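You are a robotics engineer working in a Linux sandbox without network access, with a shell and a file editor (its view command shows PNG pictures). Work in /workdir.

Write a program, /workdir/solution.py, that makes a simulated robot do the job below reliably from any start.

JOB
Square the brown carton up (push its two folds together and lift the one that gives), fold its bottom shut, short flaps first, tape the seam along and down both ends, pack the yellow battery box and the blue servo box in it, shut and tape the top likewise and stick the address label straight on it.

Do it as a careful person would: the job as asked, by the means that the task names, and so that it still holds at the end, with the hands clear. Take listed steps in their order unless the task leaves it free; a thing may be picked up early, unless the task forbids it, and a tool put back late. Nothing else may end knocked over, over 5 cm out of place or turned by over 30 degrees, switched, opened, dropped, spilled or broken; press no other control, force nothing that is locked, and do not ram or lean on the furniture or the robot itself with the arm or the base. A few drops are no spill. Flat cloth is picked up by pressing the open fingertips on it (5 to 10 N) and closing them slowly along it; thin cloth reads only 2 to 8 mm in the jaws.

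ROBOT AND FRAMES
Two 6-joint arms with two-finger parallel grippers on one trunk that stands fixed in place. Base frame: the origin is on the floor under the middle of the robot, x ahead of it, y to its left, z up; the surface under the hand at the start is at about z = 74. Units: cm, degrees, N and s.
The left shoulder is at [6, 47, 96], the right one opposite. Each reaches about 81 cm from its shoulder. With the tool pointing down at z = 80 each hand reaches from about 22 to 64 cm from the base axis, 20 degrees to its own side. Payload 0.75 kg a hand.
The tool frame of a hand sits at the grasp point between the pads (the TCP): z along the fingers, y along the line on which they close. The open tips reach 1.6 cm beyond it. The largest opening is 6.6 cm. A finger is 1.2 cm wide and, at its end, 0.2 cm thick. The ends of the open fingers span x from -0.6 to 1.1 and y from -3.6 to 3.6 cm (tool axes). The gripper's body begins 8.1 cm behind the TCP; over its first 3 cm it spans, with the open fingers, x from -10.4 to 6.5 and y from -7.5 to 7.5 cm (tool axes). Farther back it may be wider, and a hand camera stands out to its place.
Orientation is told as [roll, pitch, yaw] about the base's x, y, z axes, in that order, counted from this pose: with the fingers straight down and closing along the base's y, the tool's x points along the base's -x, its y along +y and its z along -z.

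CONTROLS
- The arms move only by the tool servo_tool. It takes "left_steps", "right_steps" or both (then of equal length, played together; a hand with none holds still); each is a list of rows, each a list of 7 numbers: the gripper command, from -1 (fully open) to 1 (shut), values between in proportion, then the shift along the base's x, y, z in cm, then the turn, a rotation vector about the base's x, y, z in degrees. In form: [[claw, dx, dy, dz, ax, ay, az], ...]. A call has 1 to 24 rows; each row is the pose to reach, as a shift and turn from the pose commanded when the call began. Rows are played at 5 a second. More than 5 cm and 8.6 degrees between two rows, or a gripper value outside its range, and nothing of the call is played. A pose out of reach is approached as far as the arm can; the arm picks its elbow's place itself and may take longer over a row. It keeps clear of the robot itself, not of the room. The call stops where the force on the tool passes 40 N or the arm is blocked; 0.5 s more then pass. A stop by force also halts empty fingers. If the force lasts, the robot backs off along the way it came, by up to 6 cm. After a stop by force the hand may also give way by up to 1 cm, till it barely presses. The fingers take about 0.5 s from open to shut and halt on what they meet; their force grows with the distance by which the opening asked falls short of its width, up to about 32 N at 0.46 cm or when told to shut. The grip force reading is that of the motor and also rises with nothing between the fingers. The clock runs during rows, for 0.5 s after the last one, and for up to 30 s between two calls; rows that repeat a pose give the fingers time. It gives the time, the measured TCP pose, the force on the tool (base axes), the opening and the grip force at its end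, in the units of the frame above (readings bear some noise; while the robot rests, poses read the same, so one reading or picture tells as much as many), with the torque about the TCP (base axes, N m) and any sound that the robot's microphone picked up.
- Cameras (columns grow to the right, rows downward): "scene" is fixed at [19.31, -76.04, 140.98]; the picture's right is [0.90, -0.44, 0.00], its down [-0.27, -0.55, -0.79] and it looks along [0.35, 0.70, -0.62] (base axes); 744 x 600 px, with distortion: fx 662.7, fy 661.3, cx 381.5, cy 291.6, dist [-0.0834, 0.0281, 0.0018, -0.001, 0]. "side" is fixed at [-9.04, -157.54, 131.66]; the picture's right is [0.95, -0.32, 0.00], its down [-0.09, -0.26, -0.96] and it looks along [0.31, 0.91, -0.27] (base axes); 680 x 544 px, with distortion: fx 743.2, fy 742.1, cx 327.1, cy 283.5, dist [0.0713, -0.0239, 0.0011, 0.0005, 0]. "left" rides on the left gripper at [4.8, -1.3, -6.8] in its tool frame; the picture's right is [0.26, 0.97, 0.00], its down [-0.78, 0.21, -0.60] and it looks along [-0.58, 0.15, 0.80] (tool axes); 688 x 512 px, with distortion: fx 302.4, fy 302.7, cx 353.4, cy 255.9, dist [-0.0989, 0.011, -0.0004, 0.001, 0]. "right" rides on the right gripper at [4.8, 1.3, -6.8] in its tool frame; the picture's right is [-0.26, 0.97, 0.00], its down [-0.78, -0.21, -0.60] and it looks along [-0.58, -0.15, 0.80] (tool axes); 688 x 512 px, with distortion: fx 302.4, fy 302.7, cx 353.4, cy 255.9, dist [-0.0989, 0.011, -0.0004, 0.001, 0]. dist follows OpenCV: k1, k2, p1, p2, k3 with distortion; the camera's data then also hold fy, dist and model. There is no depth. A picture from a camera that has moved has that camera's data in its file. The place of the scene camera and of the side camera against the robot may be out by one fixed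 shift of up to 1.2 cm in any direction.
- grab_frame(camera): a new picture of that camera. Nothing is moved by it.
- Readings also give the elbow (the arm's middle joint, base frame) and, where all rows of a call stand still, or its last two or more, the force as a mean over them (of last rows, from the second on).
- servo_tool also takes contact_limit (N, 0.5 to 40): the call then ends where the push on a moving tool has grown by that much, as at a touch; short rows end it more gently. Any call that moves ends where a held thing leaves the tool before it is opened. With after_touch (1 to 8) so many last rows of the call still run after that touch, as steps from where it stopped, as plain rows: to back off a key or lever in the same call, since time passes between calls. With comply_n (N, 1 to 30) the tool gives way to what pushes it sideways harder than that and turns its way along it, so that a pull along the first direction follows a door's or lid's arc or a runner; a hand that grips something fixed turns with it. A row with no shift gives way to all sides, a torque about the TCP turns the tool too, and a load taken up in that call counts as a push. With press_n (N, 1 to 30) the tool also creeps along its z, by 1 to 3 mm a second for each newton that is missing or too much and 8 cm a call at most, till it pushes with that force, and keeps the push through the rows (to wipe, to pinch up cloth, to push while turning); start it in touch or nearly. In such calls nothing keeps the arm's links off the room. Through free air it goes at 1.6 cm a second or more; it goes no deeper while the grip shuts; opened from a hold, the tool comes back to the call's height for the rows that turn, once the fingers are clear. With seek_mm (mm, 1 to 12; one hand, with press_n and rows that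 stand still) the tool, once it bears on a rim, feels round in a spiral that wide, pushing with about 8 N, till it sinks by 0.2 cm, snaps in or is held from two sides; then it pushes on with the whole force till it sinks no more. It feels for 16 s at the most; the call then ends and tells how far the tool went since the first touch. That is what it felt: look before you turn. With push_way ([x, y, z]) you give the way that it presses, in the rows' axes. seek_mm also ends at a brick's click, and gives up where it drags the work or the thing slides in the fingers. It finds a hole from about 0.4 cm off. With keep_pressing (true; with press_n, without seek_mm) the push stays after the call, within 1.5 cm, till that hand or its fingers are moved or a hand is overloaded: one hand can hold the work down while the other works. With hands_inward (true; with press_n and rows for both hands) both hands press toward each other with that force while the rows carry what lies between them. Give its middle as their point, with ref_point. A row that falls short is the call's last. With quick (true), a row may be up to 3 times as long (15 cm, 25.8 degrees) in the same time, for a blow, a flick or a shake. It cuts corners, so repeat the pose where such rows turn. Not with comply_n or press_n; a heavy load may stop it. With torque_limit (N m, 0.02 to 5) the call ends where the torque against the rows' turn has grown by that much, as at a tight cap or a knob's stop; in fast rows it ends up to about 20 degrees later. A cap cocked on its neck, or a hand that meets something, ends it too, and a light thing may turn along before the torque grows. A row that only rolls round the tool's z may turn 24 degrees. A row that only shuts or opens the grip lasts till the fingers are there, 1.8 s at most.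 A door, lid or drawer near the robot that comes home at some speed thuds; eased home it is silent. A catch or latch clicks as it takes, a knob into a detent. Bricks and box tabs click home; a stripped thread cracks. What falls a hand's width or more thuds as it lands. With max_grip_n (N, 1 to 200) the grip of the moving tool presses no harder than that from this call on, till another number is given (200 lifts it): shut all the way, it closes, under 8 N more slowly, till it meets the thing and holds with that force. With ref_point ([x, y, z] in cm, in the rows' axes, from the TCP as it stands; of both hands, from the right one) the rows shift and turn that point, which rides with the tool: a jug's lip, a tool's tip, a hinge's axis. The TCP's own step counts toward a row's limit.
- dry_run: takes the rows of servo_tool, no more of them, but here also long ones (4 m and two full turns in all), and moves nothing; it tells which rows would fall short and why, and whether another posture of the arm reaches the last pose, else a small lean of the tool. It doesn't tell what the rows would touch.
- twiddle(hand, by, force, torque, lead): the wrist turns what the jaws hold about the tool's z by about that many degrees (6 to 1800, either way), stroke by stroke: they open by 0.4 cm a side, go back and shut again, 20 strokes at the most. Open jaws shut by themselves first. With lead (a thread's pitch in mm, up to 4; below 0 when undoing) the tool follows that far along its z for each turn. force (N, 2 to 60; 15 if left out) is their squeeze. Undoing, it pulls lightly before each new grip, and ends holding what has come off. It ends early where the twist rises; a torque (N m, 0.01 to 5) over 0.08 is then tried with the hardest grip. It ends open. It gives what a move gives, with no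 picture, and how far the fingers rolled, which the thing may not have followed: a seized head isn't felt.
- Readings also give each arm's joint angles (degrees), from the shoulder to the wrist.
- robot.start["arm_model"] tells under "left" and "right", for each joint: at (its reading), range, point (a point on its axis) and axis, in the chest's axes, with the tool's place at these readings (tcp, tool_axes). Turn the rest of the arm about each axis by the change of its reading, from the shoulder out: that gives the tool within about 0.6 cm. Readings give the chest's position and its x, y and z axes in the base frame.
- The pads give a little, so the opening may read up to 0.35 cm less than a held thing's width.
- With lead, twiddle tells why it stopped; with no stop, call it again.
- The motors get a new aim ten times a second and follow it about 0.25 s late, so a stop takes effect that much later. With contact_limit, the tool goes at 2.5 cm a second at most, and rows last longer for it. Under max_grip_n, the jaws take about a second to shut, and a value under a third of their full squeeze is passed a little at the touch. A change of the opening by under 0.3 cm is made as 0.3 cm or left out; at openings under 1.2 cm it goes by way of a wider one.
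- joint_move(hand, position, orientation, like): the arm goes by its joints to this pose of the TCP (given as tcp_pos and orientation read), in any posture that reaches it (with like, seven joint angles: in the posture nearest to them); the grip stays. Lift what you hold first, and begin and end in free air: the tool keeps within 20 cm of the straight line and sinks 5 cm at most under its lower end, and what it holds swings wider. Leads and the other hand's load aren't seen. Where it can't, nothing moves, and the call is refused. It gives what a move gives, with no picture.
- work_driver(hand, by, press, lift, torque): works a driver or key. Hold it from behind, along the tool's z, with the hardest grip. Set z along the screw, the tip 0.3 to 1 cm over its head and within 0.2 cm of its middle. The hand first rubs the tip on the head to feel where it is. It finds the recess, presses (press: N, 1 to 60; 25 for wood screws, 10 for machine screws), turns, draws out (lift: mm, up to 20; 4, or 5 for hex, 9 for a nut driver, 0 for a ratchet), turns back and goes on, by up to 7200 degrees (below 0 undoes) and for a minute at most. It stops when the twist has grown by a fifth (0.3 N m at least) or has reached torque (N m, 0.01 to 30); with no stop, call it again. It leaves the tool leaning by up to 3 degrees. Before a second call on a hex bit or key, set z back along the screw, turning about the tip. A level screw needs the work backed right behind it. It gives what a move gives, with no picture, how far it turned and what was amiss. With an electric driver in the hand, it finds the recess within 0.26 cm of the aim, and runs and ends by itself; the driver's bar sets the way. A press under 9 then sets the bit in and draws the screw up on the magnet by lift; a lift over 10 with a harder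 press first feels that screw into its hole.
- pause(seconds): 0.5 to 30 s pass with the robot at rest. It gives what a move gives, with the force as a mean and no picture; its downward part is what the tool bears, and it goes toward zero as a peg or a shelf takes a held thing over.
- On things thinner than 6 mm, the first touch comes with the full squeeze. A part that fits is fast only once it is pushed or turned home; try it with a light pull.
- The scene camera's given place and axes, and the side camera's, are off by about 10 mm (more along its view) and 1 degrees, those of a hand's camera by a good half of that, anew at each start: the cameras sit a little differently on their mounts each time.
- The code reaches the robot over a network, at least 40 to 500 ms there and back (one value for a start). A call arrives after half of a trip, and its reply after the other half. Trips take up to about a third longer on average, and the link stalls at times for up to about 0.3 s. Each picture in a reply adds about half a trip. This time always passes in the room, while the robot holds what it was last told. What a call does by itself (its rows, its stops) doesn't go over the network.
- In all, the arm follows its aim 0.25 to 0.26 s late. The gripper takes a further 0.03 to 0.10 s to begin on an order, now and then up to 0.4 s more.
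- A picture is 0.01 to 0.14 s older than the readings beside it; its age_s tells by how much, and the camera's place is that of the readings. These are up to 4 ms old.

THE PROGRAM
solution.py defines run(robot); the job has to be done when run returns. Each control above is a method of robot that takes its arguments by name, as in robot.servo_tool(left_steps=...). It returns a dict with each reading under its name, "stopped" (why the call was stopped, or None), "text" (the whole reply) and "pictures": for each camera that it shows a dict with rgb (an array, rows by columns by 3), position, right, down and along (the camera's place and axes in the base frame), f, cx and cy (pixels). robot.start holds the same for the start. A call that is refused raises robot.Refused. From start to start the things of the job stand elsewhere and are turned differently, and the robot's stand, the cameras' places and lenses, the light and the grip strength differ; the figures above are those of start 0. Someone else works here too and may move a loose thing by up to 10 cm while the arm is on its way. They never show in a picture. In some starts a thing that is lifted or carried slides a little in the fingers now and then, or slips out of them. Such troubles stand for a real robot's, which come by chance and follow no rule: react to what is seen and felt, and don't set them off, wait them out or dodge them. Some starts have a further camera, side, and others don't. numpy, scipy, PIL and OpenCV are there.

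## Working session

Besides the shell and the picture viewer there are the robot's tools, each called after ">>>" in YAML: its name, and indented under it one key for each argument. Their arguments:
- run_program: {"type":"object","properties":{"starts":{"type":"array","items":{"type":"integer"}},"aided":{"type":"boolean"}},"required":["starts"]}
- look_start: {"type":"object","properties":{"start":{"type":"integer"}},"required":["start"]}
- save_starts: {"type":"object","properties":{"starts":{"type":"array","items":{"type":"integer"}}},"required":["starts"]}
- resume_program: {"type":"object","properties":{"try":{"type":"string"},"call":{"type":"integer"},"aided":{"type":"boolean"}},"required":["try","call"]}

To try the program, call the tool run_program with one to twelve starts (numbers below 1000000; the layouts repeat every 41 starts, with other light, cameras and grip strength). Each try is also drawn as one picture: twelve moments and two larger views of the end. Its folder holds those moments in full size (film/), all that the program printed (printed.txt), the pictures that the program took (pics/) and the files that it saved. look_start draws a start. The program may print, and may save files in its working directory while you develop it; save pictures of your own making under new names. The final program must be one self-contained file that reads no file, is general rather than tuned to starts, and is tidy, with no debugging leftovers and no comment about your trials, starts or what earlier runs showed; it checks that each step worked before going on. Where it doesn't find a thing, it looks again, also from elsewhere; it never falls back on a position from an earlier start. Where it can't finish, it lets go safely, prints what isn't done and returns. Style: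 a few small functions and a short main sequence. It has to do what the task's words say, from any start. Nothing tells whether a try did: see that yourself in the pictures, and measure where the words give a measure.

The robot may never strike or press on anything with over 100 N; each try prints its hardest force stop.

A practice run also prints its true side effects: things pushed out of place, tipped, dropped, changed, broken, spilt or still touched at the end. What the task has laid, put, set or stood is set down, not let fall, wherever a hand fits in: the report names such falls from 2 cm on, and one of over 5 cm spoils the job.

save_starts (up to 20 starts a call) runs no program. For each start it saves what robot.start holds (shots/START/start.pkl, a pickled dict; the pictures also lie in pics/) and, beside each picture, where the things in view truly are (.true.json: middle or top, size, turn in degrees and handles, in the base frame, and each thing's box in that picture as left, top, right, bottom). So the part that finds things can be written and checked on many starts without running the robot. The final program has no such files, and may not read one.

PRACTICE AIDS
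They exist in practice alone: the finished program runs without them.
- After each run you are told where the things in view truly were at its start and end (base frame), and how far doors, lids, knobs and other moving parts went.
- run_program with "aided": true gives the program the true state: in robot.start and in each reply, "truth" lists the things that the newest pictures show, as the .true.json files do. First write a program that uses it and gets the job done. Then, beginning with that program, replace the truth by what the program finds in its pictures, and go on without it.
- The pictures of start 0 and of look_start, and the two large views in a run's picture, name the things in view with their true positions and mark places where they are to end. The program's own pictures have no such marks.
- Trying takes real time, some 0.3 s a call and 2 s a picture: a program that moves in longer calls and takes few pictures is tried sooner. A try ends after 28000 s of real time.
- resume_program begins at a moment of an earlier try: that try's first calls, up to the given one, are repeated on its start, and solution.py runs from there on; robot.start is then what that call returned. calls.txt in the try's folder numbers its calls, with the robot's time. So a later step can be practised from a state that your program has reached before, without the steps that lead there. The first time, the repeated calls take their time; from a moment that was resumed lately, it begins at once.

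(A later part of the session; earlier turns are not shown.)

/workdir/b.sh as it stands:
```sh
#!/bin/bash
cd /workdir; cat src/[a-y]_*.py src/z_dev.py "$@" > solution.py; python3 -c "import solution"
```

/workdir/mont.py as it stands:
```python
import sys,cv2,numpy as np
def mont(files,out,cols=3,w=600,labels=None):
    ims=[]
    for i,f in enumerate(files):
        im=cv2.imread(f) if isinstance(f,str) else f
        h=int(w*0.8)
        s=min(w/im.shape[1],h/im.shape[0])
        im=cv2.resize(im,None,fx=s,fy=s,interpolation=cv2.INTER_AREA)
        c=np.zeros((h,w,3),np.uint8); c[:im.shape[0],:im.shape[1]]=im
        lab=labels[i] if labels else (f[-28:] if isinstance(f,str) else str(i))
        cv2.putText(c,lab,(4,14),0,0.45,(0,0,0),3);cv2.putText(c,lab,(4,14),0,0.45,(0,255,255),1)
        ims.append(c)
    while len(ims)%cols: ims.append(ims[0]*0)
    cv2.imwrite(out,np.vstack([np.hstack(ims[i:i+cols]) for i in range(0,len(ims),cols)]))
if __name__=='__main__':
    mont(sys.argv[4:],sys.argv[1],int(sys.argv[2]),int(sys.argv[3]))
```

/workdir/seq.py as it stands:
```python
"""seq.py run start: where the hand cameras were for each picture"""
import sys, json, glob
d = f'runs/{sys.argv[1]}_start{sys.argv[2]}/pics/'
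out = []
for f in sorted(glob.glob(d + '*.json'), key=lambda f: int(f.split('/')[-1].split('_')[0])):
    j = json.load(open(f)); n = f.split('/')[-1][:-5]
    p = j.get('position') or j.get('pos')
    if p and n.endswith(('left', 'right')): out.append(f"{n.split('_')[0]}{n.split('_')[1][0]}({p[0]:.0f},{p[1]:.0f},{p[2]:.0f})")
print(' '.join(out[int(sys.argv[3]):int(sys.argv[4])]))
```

View /workdir/v/a.png

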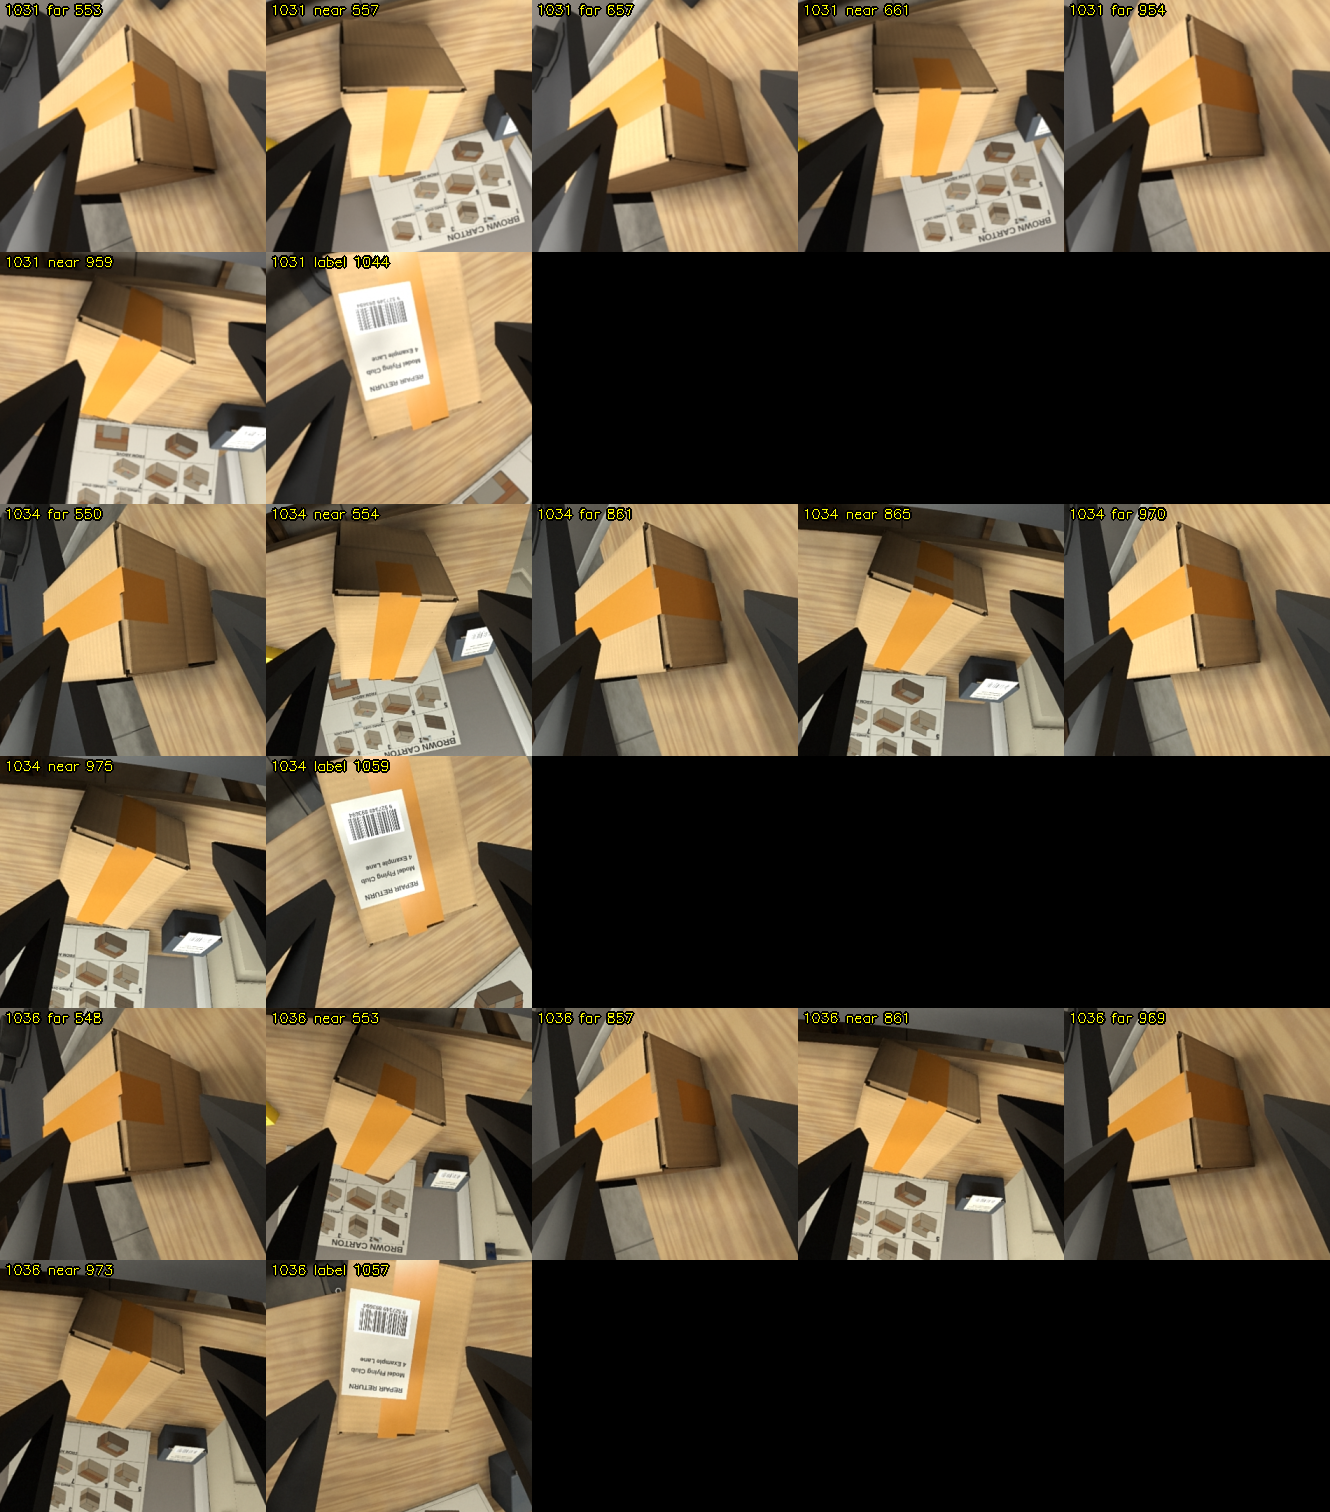

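View /workdir/v/b.png

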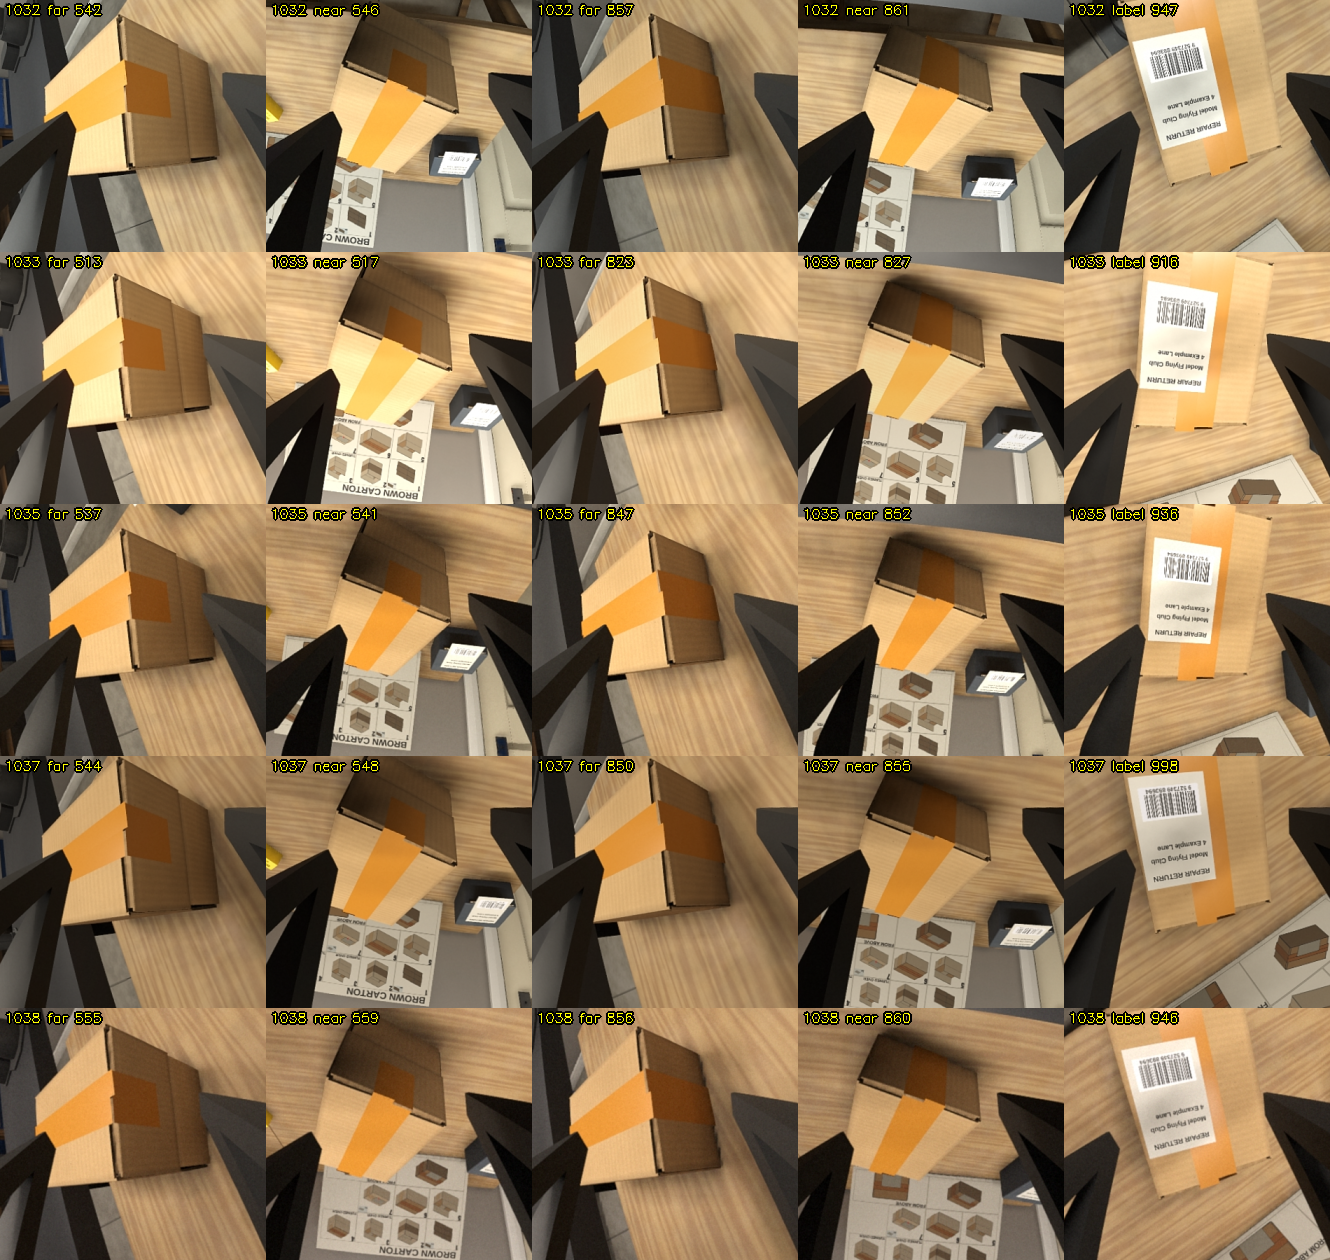

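```bash
cd /workdir && python3 seq.py 144 1037 70 200; ls runs/144_start1037/pics | grep png | awk -F_ '$1>=850' | tr '\n' ' '; cat src/j_label.py
```

```text
641r(34,-28,107) 645r(19,-10,106) 649r(35,-43,103) 653r(34,-52,87) 659r(43,-46,101) 661r(33,-13,102) 669r(37,-11,106) 673r(34,-28,107) 677r(19,-10,106) 715r(34,-28,107) 719r(19,-10,106) 723r(33,-28,107) 727r(20,-9,106) 738r(44,-27,107) 742r(22,-21,107) 770r(44,-28,107) 774r(21,-20,106) 778r(45,-58,108) 780r(46,-62,94) 793r(46,-23,110) 841r(45,-28,107) 845r(22,-21,107) 850r(57,-29,96) 855r(11,-7,101) 859r(44,-28,107) 863r(22,-21,107) 866r(35,-17,107) 874l(55,14,103) 877l(48,12,104) 892r(44,-28,107) 897r(21,-21,106) 908r(56,-23,111) 911r(47,-30,110) 921r(46,-28,109) 925r(24,-19,106) 928r(38,-17,107) 931r(49,-1,102) 943r(46,-28,108) 947r(24,-19,106) 958r(56,-23,110) 961r(47,-30,109) 979r(38,-17,108) 998r(38,-17,108) 1001r(45,-58,108) 1004r(36,-59,94) 1014r(43,-43,108)
1001_right.png 1004_right.png 1014_right.png 850_right.png 855_right.png 859_right.png 863_right.png 866_right.png 874_left.png 877_left.png 892_right.png 897_right.png 908_right.png 911_right.png 921_right.png 925_right.png 928_right.png 931_right.png 943_right.png 947_right.png 958_right.png 961_right.png 979_right.png 998_right.png 

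# ---------------------------------------------------------------- the label

LABEL_GRIP = 3.9        # from its middle toward the end that stands out of the feeder


def take_label(bot):
    """The left fingers pinch the label's free end and draw it off its backing."""
    arm, label = bot.L, locate(bot, 'label')
    R = arm.easier(label.at(0, -LABEL_GRIP, 7.5), blade(label.v, 18))
    bot.travel({arm: (label.at(0, -11, 17), R, 3)})
    bot.reach({arm: [(label.at(0, -8, 7.9),)]})
    bot.reach({arm: [(label.at(0, -7, 7.8),), (label.at(0, 0.25 - LABEL_GRIP, 7.8),)]}, step=0.6)
    bot.grip(arm, SHUT)
    lt(bot, 'shut')  #DEV
    bot.check(bot.go({arm: [(label.at(0, v, height),) for v, height in ((-6, 8.7), (-11, 11), (-14, 14), (-16, 20))]},
                     step=0.6, free=True))
    arm.busy = True


def see_label_hang(bot):
    """How far the label has slid across and along the left fingers, and how far it has turned between them."""
    def shape(x):
        faces = []
        for across, along, turned, droop in x:
            side, ahead, flat = (R @ turn(Y, turned)).T[[0, 2, 1]]
            fold = p + (across - 3.8) * side + (along + LABEL_GRIP - 1.9) * ahead
            faces.append([face(fold, 7.6 * side, -3.8 * ahead),
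                          face(fold, 7.6 * side, 7.6 * (cos(droop) * ahead - np.sign(flat[2]) * sin(droop) * flat))])
        return np.array(faces)

    views = look(bot, bot.R, bot.L.p + 4 * bot.L.R[:, 2], 25, [-0.5, 0.4, -1], [-0.1, 0.8, -1])
    p, R = bot.L.p, bot.L.R
    x, score = fit(views, shape, (0, 0, 0, 14), (0.6, 0.5, 8, 8), 1000, 0.6)
    print('   hang', x, round(score, 2))  #DEV
    cv2.imwrite('hang.png', np.hstack([draw(v, shape(x[None])[0]) for v in views]))  #DEV
    if score < 0.6:
        raise Trouble('the label is not in the fingers')
    return x[:3]


def label_spot(bot, carton):
    """Where the label goes: onto the front flap, as the leaflet shows it, as far as the left hand reaches."""
    for side in np.arange(-3, 0.1, 0.5):
        spot = Carton(np.r_[carton.at(0, side, 0)[:2], carton.pose[2], 90, carton.flaps], carton.rim)
        if np.linalg.norm(bot.L.wrist(spot.at(1.3, 0, spot.rim + 8.1), blade(spot.u, 36))) < 59.3:
            break
    return spot


def dabbing(spot, u, gap, opening):
    return spot.at(u, 0, spot.rim + gap), turn(UP, spot.pose[2]) @ DOWN, opening


def lay_label(bot, spot):
    """The label's far end goes down first. The right hand holds it down while the left one slips out from under it."""
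    def holding(angle, back=0.0, opening=SHUT):
        p = spot.at(6 - (5.5 + LABEL_GRIP) * cos(angle), 0, spot.rim + (5.5 + LABEL_GRIP) * sin(angle))
        return p - nominal @ [across, 0, along] - back * axes[:, 2], axes, opening

    L, R = bot.arms
    axes = nominal = min((blade(spot.u, 36) @ roll for roll in (np.eye(3), FLIP)), key=lambda a: -a[:, 0] @ L.R[:, 0])
    across = along = 0
    stand_aside(bot, R)
    above = holding(65)[0] + 2.5 * spot.v
    bot.reach({L: [(point(above, L.aim[2]), axes), (above,)]}, step=1.5)
    across, along, turned = see_label_hang(bot)
    axes = nominal @ turn(Y, -turned)
    bot.travel({R: (spot.at(6, -8, spot.rim + 12), *dabbing(spot, 0, 0, 4)[1:])})
    bot.reach({L: [holding(60)]}, step=0.8)
    bot.check(bot.go({L: [holding(a) for a in range(55, 10, -5)] + [holding(8)]}, step=0.4))
    lt(bot, 'laid', ('side',))  #DEV
    bot.reach({R: [dabbing(spot, 4.1, 5, 4), dabbing(spot, 4.1, 1.2, 4)]})
    dabs = (4.1, -0.5), (4.1, 1.2), (0.9, 1.2), (0.9, -0.5)
    bot.check(bot.go({R: [dabbing(spot, u, gap, 4) for u, gap in dabs]}, step=0.5))
    lt(bot, 'held', ('side',))  #DEV
    bot.check(bot.go({L: [holding(8, 0, 1), holding(8, 0, 1), holding(8, 4, 1)]}, step=0.4))
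    lt(bot, 'out', ('side',))  #DEV
    L.busy = False
    bot.check(bot.move(L, L.aim + 15 * spot.v + 8 * UP, free=True))
    stand_aside(bot, L)
    bot.check(bot.move(R, R.aim + 3 * UP, free=True))


def smooth_label(bot, label):
    """Both fingertips press the label down all over, from its middle outward."""
    arm = bot.R
    bot.reach({arm: [dabbing(label, 0, 4, 2), dabbing(label, 0, 0.5, 2)]})
    bot.check(bot.move(arm, *dabbing(label, 0, -0.1, 2), step=0.5))
    bot.bear(arm, 12)
    depth = label.local(arm.aim)[2] - label.rim
    for opening, u in itertools.product((2, 5.6), (0, -2.5, -4.7, 2.5, 4.7)):
        bot.check(bot.go({arm: [(point(arm.aim, TABLE + label.rim + 1.8),), dabbing(label, u, 1.8, opening),
                                dabbing(label, u, depth, opening)]}, step=0.8))
        tr(bot, 'dab')  #DEV
    rise(bot, arm)


def see_stuck_label(bot, carton):
    """The label's place on the carton; None if no white paper is there."""
    spot, top = label_spot(bot, carton), carton.rim
    make_way(bot, bot.R)
    views = look(bot, bot.R, carton.at(0, -1, top), 24, 0.2 * carton.v - UP)
    paper, card = (np.median(warmth(views, np.array([[carton.at(u, v, top) for u in range(-4, 5)] for v in rows])))
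                   for rows in ((-3, -2, -1), (5.5, 6.5)))
    pose, score = fit(views, lambda x: placed(block((11.4, 7.6, top))[:1], x), spot.pose, (1.5, 1, 6), 2000, 0.6)
    print('   stuck', carton.local(point(pose, 0))[:2], round(pose[2] - spot.pose[2], 1), round(score, 2), round(paper, 2), round(card, 2), 'aim', carton.local(spot.at(0, 0, 0))[1].round(1))  #DEV
    if paper > card - 0.2:
        return None
    return Carton(np.r_[pose, 90, carton.flaps], top) if score > 0.9 else spot


def stick_label(bot):
    carton = see_standing(bot)
    label = see_stuck_label(bot, carton)
    if label is None:
        take_label(bot)
        ck(bot, 'mid')  #DEV
        carton = see_standing(bot)
        lay_label(bot, label_spot(bot, carton))
        label = see_stuck_label(bot, carton)
    if label is not None:
        smooth_label(bot, label)
        label = see_stuck_label(bot, carton)
    if label is None:
        raise Trouble('the label is not on the carton')
    if abs(label.pose[2] - carton.pose[2]) > 8:
        print('The label is not straight.')
```

```bash
cd /workdir && P=runs/144_start1037/pics; python3 mont.py v/a.png 4 430 $P/874_left.png $P/877_left.png $P/897_right.png $P/908_right.png $P/911_right.png $P/921_right.png $P/928_right.png $P/931_right.png $P/947_right.png $P/958_right.png $P/961_right.png $P/979_right.png; sed -n '/^866 /,/^935 /p' runs/144_start1037/calls.txt | awk '{printf "%s:%s%s ", $1,$2,substr($4,1,1)}'; grep -n "^def withdraw" -A22 src/*.py
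```

```text
866:2072.6p 867:2072.7g 868:2079.3s 869:2084.7s 870:2086.1s 871:2088.3s 872:2090.1s 873:2095.5s 874:2098.1s 875:2103.6s 876:2105.4s 877:2106.4p 878:2106.5g 879:2112.0s 880:2114.4s 881:2115.5p 882:2115.6g 883:2117.0s 884:2122.4s 885:2125.4s 886:2129.8s 887:2130.9s 888:2131.7s 889:2137.1s 890:2142.5s 891:2144.9s 892:2146.0p 893:2146.1g 894:2150.3s 895:2151.4p 896:2151.5g 897:2157.3s 898:2159.6s 899:2160.9s 900:2166.3s 901:2168.1s 902:2170.2s 903:2170.9s 904:2175.3s 905:2178.6s 906:2180.6s 907:2181.4s 908:2186.8s 909:2191.8s 910:2192.9s 911:2193.9s 912:2197.7s 913:2198.8p 914:2198.9g 915:2201.2s 916:2202.0s 917:2203.1s 918:2203.9s 919:2205.9s 920:2208.5s 921:2210.9s 922:2214.5s 923:2216.9s 924:2219.9s 925:2222.5s 926:2224.9s 927:2228.6s 928:2230.9s 929:2232.7s 930:2236.2s 931:2237.2p 932:2237.3g 933:2242.5s 934:2243.6p 935:2243.7g src/e_clear.py:94:def withdraw(bot, arm):
src/e_clear.py-95-    """Wherever the hand is, it eases off, lets go and rises."""
src/e_clear.py-96-    arm.rest()
src/e_clear.py-97-    arm.busy = False
src/e_clear.py-98-    if arm.p[2] < 97:
src/e_clear.py-99-        bot.move(arm, grip=min(max(arm.grip, arm.width + 1.6), OPEN), max_grip_n=200)
src/e_clear.py-100-        backs = [arm.aim - back * arm.aim_R[:, 2] + UP for back in range(4, -1, -1)]
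src/e_clear.py-101-        bot.move(arm, max(backs, key=lambda p: min(np.linalg.norm(arm.wrist(p, arm.aim_R)), 16.5)), step=1.2, free=True)
src/e_clear.py-102-        rise(bot, arm, height=97)
src/e_clear.py-103-
src/e_clear.py-104-
src/e_clear.py-105-def slide_gun(bot, goal):
src/e_clear.py-106-    """Slides the gun over the table to a place. Gives where it lay."""
src/e_clear.py-107-    was = grip_gun(bot, 0)
src/e_clear.py-108-    bot.check(bot.move(bot.R, Frame(goal).at(*GUN_GRIP) + 0.3 * UP, turn(UP, goal[2]) @ DOWN, step=1.5))
src/e_clear.py-109-    let_go(bot, bot.R, 4.6)
src/e_clear.py-110-    bot.places['gun'] = np.array(goal, float)
src/e_clear.py-111-    if np.any(np.abs(locate(bot, 'gun').pose - goal) > (2.5, 2.5, 12)):
src/e_clear.py-112-        raise Trouble('the gun has not followed')
src/e_clear.py-113-    return was.pose
src/e_clear.py-114-
src/e_clear.py-115-
src/e_clear.py-116-def park_gun(bot):
```

View /workdir/v/a.png

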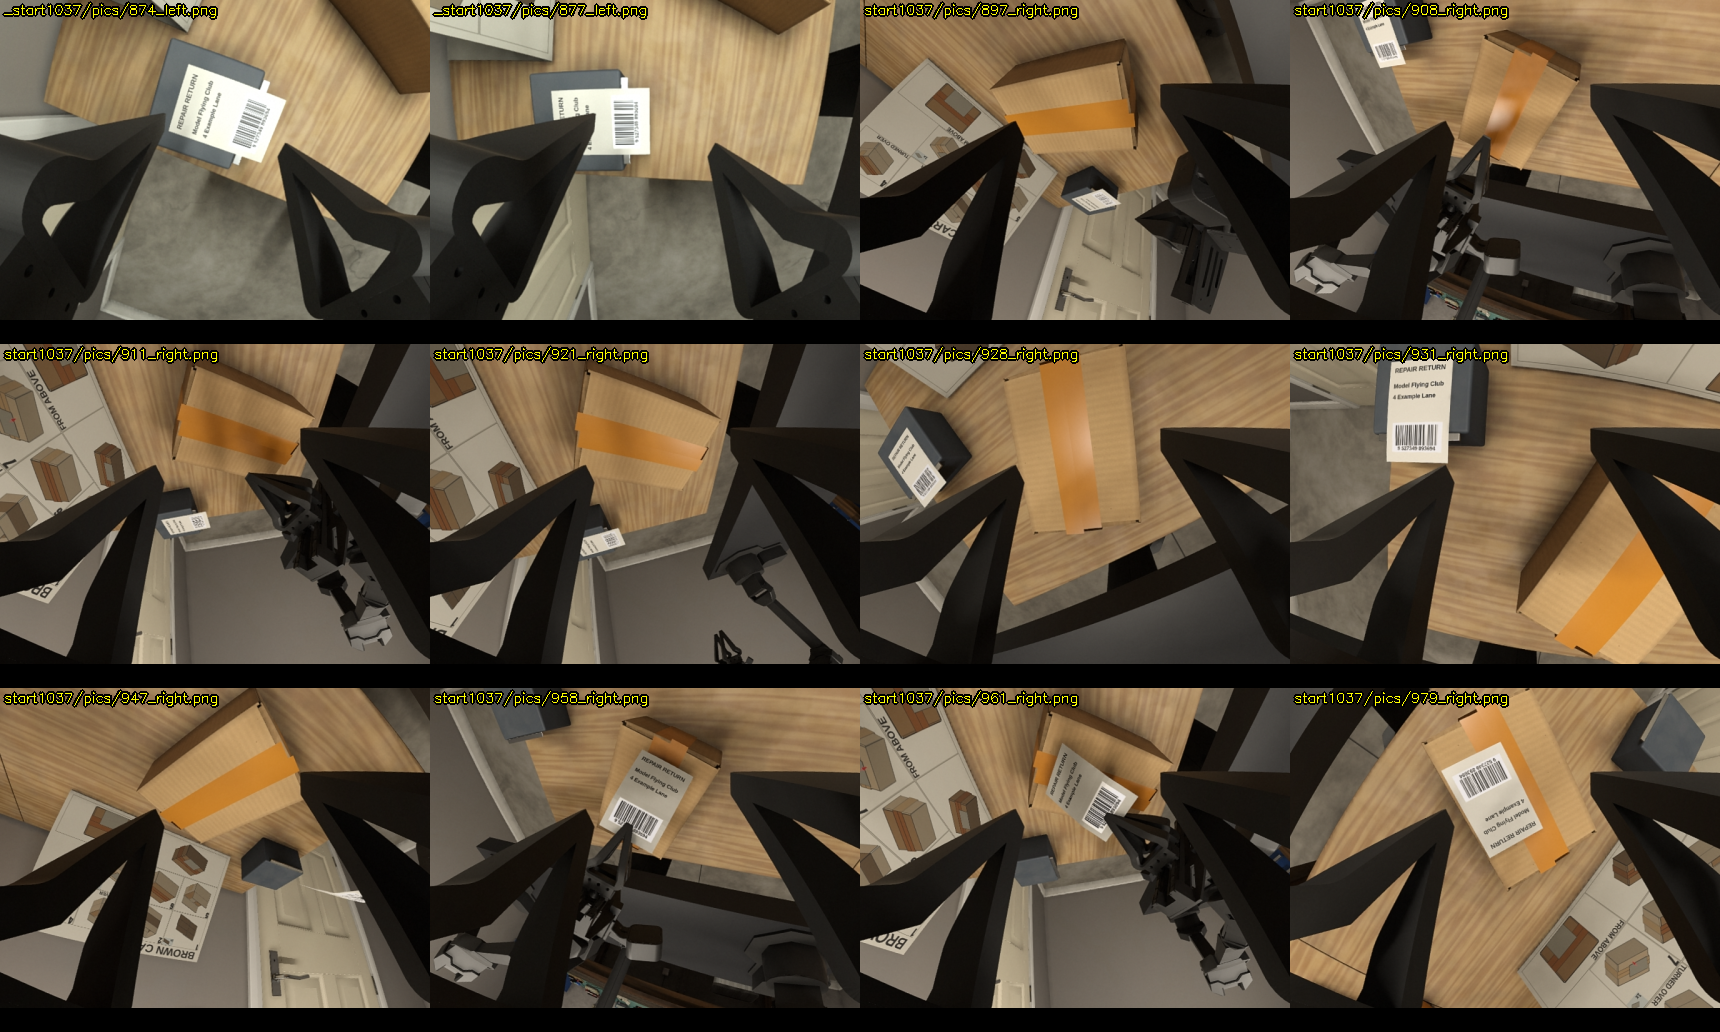

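```bash
cd /workdir && grep -n "^def find_label" -B22 -A30 src/d_things.py; grep -n "^def locate" -A26 src/e_clear.py | head -48; cat o.py; cat runs/144_start1037/pics/874_left.json | head -c 600
```

```text
92-    pose, score = max(fits, key=lambda f: f[1], default=(None, 0))
93-    return pose if score > least else None
94-
95-
96-def find_box(views, colour, foot=0.0, size=None):
97-    faces = block(size or BOXES[colour], foot=foot)
98-    return best_fit(views, faces, spots(views, colour, faces[:1], range(0, 180, 10)), 0.9)
99-
100-
101-def find_gun(views):
102-    return best_fit(views, GUN, spots(views, 'red', [HANDLE[0], HUB[:, 0]], range(-80, 81, 5)))
103-
104-
105-def find_overturned_gun(views):
106-    return best_fit(views, OVERTURNED_GUN, spots(views, 'red', OVERTURNED_GUN[:1], range(-80, 81, 5)), 0.76)
107-
108-
109-def find_fallen_gun(views):
110-    pose = find_gun(views)
111-    return find_overturned_gun(views) if pose is None else pose
112-
113-
114:def find_label(views):
115-    rough = fit([Plan(views, 7.5)], lambda x: placed(FEEDER[:2], x), (56, 12, -90), (5, 8, 14), 12000)[0]
116-    return best_fit(views, FEEDER, [rough + shift for shift in (0, 2.5 * X, -2.5 * X, 2.5 * Y, -2.5 * Y)])
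117-
118-
119-def warmth(views, points):
120-    """How much redder than blue the views are at the points."""
121-    return mosaic(views, [np.log(v.rgb + np.float32(8)) @ np.float32([1, 0, -1]) for v in views], points)
122-
123-
124-def find_edge(views):
125-    """Where the wood of the table begins, ahead of the robot."""
126-    points = grid((16, -40), (39, 8), TABLE, 2.5)
127-    steps = np.convolve(np.median(warmth(views, points), axis=0), [1, 1, 1, 0, -1, -1, -1], 'valid')
128-    return points[0, steps.argmax() + 3, 0]
129-
130-
131-def find_flat_carton(views):
132-    rough = fit([Plan(views, 1)], flat_carton, (40, -9, -90), (7, 8, 28), 20000)[0]
133-    pose, score = fit(views, flat_carton, rough, (0.4, 0.4, 1.5), 300)
134-    print('   carton', rough, pose, score)  #DEV
135-    return pose if score > 0.64 else None
12:def locate(bot, name, finder=None):
13-    """Looks for a thing where it was last seen, and else all over the table."""
14-    finder = finder or FINDERS[name]
15-    places = [(arm, xy) for arm in bot.arms for xy in SWEEP[arm.side] if not arm.busy]
16-    if bot.places.get(name) is not None:
17-        xy = bot.places[name][:2]
18-        places.sort(key=lambda place: np.linalg.norm(place[1] - xy))
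19-        places.insert(0, (bot.L if xy[1] > 6 else bot.R, xy))
20-    for arm, xy in places:
21-        make_way(bot, arm)
22-        pose = finder(look(bot, arm, point(xy, TABLE + 2), 32 if name in ('gun', 'carton') else 27))
23-        if pose is not None:
24-            versus(name, pose, bot.places.get(name))  #DEV
25-            bot.places[name] = pose
26-            return Frame(pose)
27-    raise Trouble(f'not to be seen: {name}')
28-
29-
30-def confirm(bot, arm, shape, frame):
31-    """A last look from where the hand is, just before it touches a thing. Gives the thing's frame."""
32-    pose, score = fit([photo(bot, arm)], shape, frame.pose, (0.5, 0.5, 2), 500, 1)
33-    print('   confirm', pose - frame.pose, round(score, 2))  #DEV
34-    if score < 0.4 or np.any(np.abs(pose - frame.pose) > (1.5, 1.5, 8)):
35-        raise Trouble('a thing is not where it was seen')
36-    return Frame(pose)
37-
38-
--
171:def locate_box(bot, colour, size):
172-    """Finds a box that stands as these sizes tell. Gives how high above the table its foot is."""
173-    def foot():
174-        return FLAT * on_carton(bot, size, bot.places[colour])
175-
176-    locate(bot, colour, lambda views: find_box(views, colour, foot(), size))
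177-    return foot()
178-
179-
180-def lay_flat(bot, colour):
181-    """Pushes over a box that stands on its side, toward where there is room and away from the table's edges."""
182-    length, high, thick = BOXES[colour]
183-    above = locate_box(bot, colour, (length, thick, high)) + high - thick + 0.5
184-    arm, box, (pitch, _), roll = plan_grasp(bot, colour, above)
185-    p, R = box_hold(box, colour, above, pitch, 0, roll)
186-    way = max((box.v, -box.v), key=lambda v: min(clearance(bot, (p + 5 * v)[None], colour), 3) + v @ unit(X - Y))
187-    make_way(bot, arm)
188-    bot.travel({arm: (over_box(p, R), R, OPEN)})
189-    bot.reach({arm: [(p - 7 * R[:, 2],), (p,)]}, step=1)
190-    tr(bot, f'astride {way}')  #DEV
import glob,sys,json
exec(''.join(open(f).read() for f in sorted(glob.glob('/workdir/src/?_*.py')))); print=builtins.print
{"position": [54.6, 13.58, 103.0], "right": [-0.9185, -0.3951, -0.0102], "down": [-0.3898, 0.9011, 0.1904], "along": [-0.066, 0.1788, -0.9817], "f": 302.4, "cx": 353.4, "cy": 255.9, "fy": 302.7, "dist": [-0.0989, 0.011, -0.0004, 0.001, 0], "model": "radial", "age_s": 0.041}
```

```bash
cd /workdir && sed -n 1,75p src/b_sight.py; sed -n 84,94p src/d_things.py; grep -n "^FEEDER" -A5 src/d_things.py; cat src/c_fit.py | sed -n 1,140p | grep -n "def fit" -A32
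```

```text
# ---------------------------------------------------------------- the hand cameras

CAMERA = np.array([4.8, 1.3, -8.4])         # the right hand's, from the fingertips; the left one's is mirrored
SIGHT = np.array([-0.38, -0.12, 0.92])      # the way in which it sees past the fingers best
ASIDE = {'left': [28, 42, 104], 'right': [30, -56, 102]}
SURVEY = {      # joint angles from which the cameras see the table with the wrists set very differently
    'left': [[7, -19, 140, 74, 40, 104], [9, 10, 93, 35, 96, -12], [40, 30, 74, 41, 89, 1],
             [32, 40, 48, 45, 94, 100], [59, 5, 93, -1, 56, 101], [47, 33, 54, -10, 79, -99],
             [70, 10, 110, -69, 42, -112]],
    'right': [[-35, -19, 136, 63, 68, 84], [-17, 10, 107, 55, 80, 95], [35, -10, 137, 79, 39, 18],
              [31, 29, 72, 31, 90, 14], [40, 31, 53, -17, 99, -110], [54, 30, 75, -52, 93, -121],
              [41, -29, 139, -56, 66, -53]]}


class View:
    """A picture from a hand camera: projects points and casts rays in the base frame."""

    def __init__(self, picture, arm):
        self.arm, self.reading, self.width = arm, arm.reading, arm.width
        self.rgb = np.ascontiguousarray(picture['rgb'])
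        self.K = np.array([[picture['f'], 0, picture['cx']], [0, picture.get('fy', picture['f']), picture['cy']],
                           [0, 0, 1.0]])
        self.dist = np.array(picture.get('dist', np.zeros(5)), float)
        u, _, vt = np.linalg.svd(np.column_stack([picture['right'], picture['down'], picture['along']]))
        _, p, R = arm.reading
        self.in_hand = R.T @ (picture['position'] - p), R.T @ u @ vt
        self.place()

    def place(self):
        """Puts the camera where the arm's calibration says it is."""
        p, R = self.hand = self.arm.true_pose(*self.reading, self.arm.offset)
        self.p = p + R @ (self.in_hand[0] + self.arm.mount[:3])
        self.R = R @ spin(self.arm.mount[3:]) @ self.in_hand[1]
        self.cache = {}

    def project(self, points):
        c = (points - self.p) @ self.R
        x, y = (np.clip(c[..., k] / np.maximum(c[..., 2], 1e-3), -1.7, 1.7) for k in (0, 1))
        k1, k2, p1, p2, k3 = self.dist
        r2 = np.minimum(x * x + y * y, 3.0)
        k = 1 + r2 * (k1 + r2 * (k2 + r2 * k3))
        bent = x * k + 2 * p1 * x * y + p2 * (r2 + 2 * x * x), y * k + p1 * (r2 + 2 * y * y) + 2 * p2 * x * y
        return np.stack(bent, -1) * self.K[[0, 1], [0, 1]] + self.K[:2, 2]

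    def rays(self, pixels):
        """In the camera's axes."""
        flat = cv2.undistortPointsIter(np.reshape(pixels, (-1, 1, 2)).astype(float), self.K, self.dist, None, None,
                                       (cv2.TERM_CRITERIA_COUNT, 25, 0))[:, 0]
        return np.column_stack([flat, np.ones(len(flat))])

    def sample(self, image, points):
        """The image's values where the points are seen; zero outside the picture."""
        pixels = self.project(points).astype(np.float32)
        rows = pixels.reshape(-1, pixels.shape[-2], 2)
        values = np.concatenate([cv2.remap(image, part, None, cv2.INTER_LINEAR)
                                 for part in np.array_split(rows, len(rows) // 30000 + 1)])
        return values.reshape(pixels.shape[:-1] + image.shape[2:])

    def clear(self):
        """A mask of the picture without its rim and the hand's own fingers."""
        if 'clear' not in self.cache:
            mask = np.ones(self.rgb.shape[:2], np.float32)
            for side in (-1, 1):
                outline = (FINGER + self.width / 2 * Y) * [1, side, 1]
                pixels = self.project(self.hand[0] + outline @ self.hand[1].T)
                pixels = np.concatenate([pixels, pixels[-4:] + [side * 150, 400], pixels[-4:] + [0, 400]])
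                cv2.fillConvexPoly(mask, cv2.convexHull(pixels.astype(np.int32)), 0)
            self.cache['clear'] = cv2.erode(mask, np.ones((11, 11)), borderValue=0)
        return self.cache['clear']

    def sees(self, points):
        return self.sample(self.clear(), points) > 0.99

def best_fit(views, faces, guesses, least=0.6):
    """The pose at which these faces fit best, tried from each guess; None where none fits well."""
    def near(guess):
        return fit(views, lambda x: placed(faces, x), guess, (0.6, 0.6, 6), 600, 0.8)

    fits = [near(guess) for guess in guesses]
    fits += [near(pose) for pose, _ in fits]
    print('   fits', *[f'{x} {s:.2f}' for x, s in sorted(fits, key=lambda f: -f[1])[:1]], np.array([s for _, s in fits]))  #DEV
    pose, score = max(fits, key=lambda f: f[1], default=(None, 0))
    return pose if score > least else None

55:FEEDER = np.concatenate([LABEL, block((11.8, 10.9, 7.4), (0, 2.95))])
56-
57-
58-def tint(view, colour):
59-    """How much each pixel has that colour, from 0 to 1."""
60-    r, g, b = np.moveaxis(np.log(cv2.GaussianBlur(view.rgb, (0, 0), 1).astype(np.float32) + 8), -1, 0)
59:def fit(views, shape, guess, spread, tries=1200, spacing=1.5):
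60-    """The pose near the guess at which the shape fits the views best, and how well it fits."""
61-    random, guess, spread = np.random.default_rng(0), np.array(guess, float), np.array(spread, float)
62-    crowd = guess + spread * random.normal(size=(tries, len(guess)))
63-    for blur, rounds in ((5, 5), (2, 6), (0.6, 6)):
64-        score = agreement(views, shape, crowd[:20].mean(0) if blur < 5 else guess, spacing)[0]
65-        for _ in range(rounds):
66-            crowd = crowd[np.argsort(-score(crowd, blur))[:40]]
67-            a, b, c = crowd[random.integers(0, 40, (3, 200))]
68-            steps = spread * random.normal(size=a.shape) * (random.random(a.shape) < 0.4) * 0.1 * blur
69-            crowd = np.concatenate([crowd, a + 0.6 * (b - c) + steps * random.random((200, 1))])
70-    scores = score(crowd, 0.6)
71-    return crowd[scores.argmax()], scores.max()
72-
73-
74-def placed(faces, x):
75-    """Faces put on the table at the places and turns x[:, :3]."""
76-    c, s = (f(np.radians(x[:, 2]))[:, None, None] for f in (np.cos, np.sin))
77-    along, across, up = np.moveaxis(faces + np.zeros((len(x), 1, 1, 1)), -1, 0)
78-    return np.stack([x[:, 0, None, None] + c * along - s * across, x[:, 1, None, None] + s * along + c * across,
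79-                     TABLE + up], -1)
80-
81-
82-def face(corner, a, b):
83-    corner, a, b = np.broadcast_arrays(corner, a, b)
84-    return np.stack([corner, corner + a, corner + a + b, corner + b], -2)
85-
86-
87-def block(size, middle=(0, 0), foot=0.0):
88-    """The top and the sides of a block."""
89-    a, b, c = np.diag(size)
90-    low = point(middle, foot) - (a + b) / 2
91-    return np.array([face(low + c, a, b), face(low, a, c), face(low + b, a, c), face(low, b, c), face(low + a, b, c)])
```

```bash
cd /workdir; ./b.sh e.py && tail -2 solution.py
```

```text
def run(robot):
    main(robot, last=14, tries=4)
```

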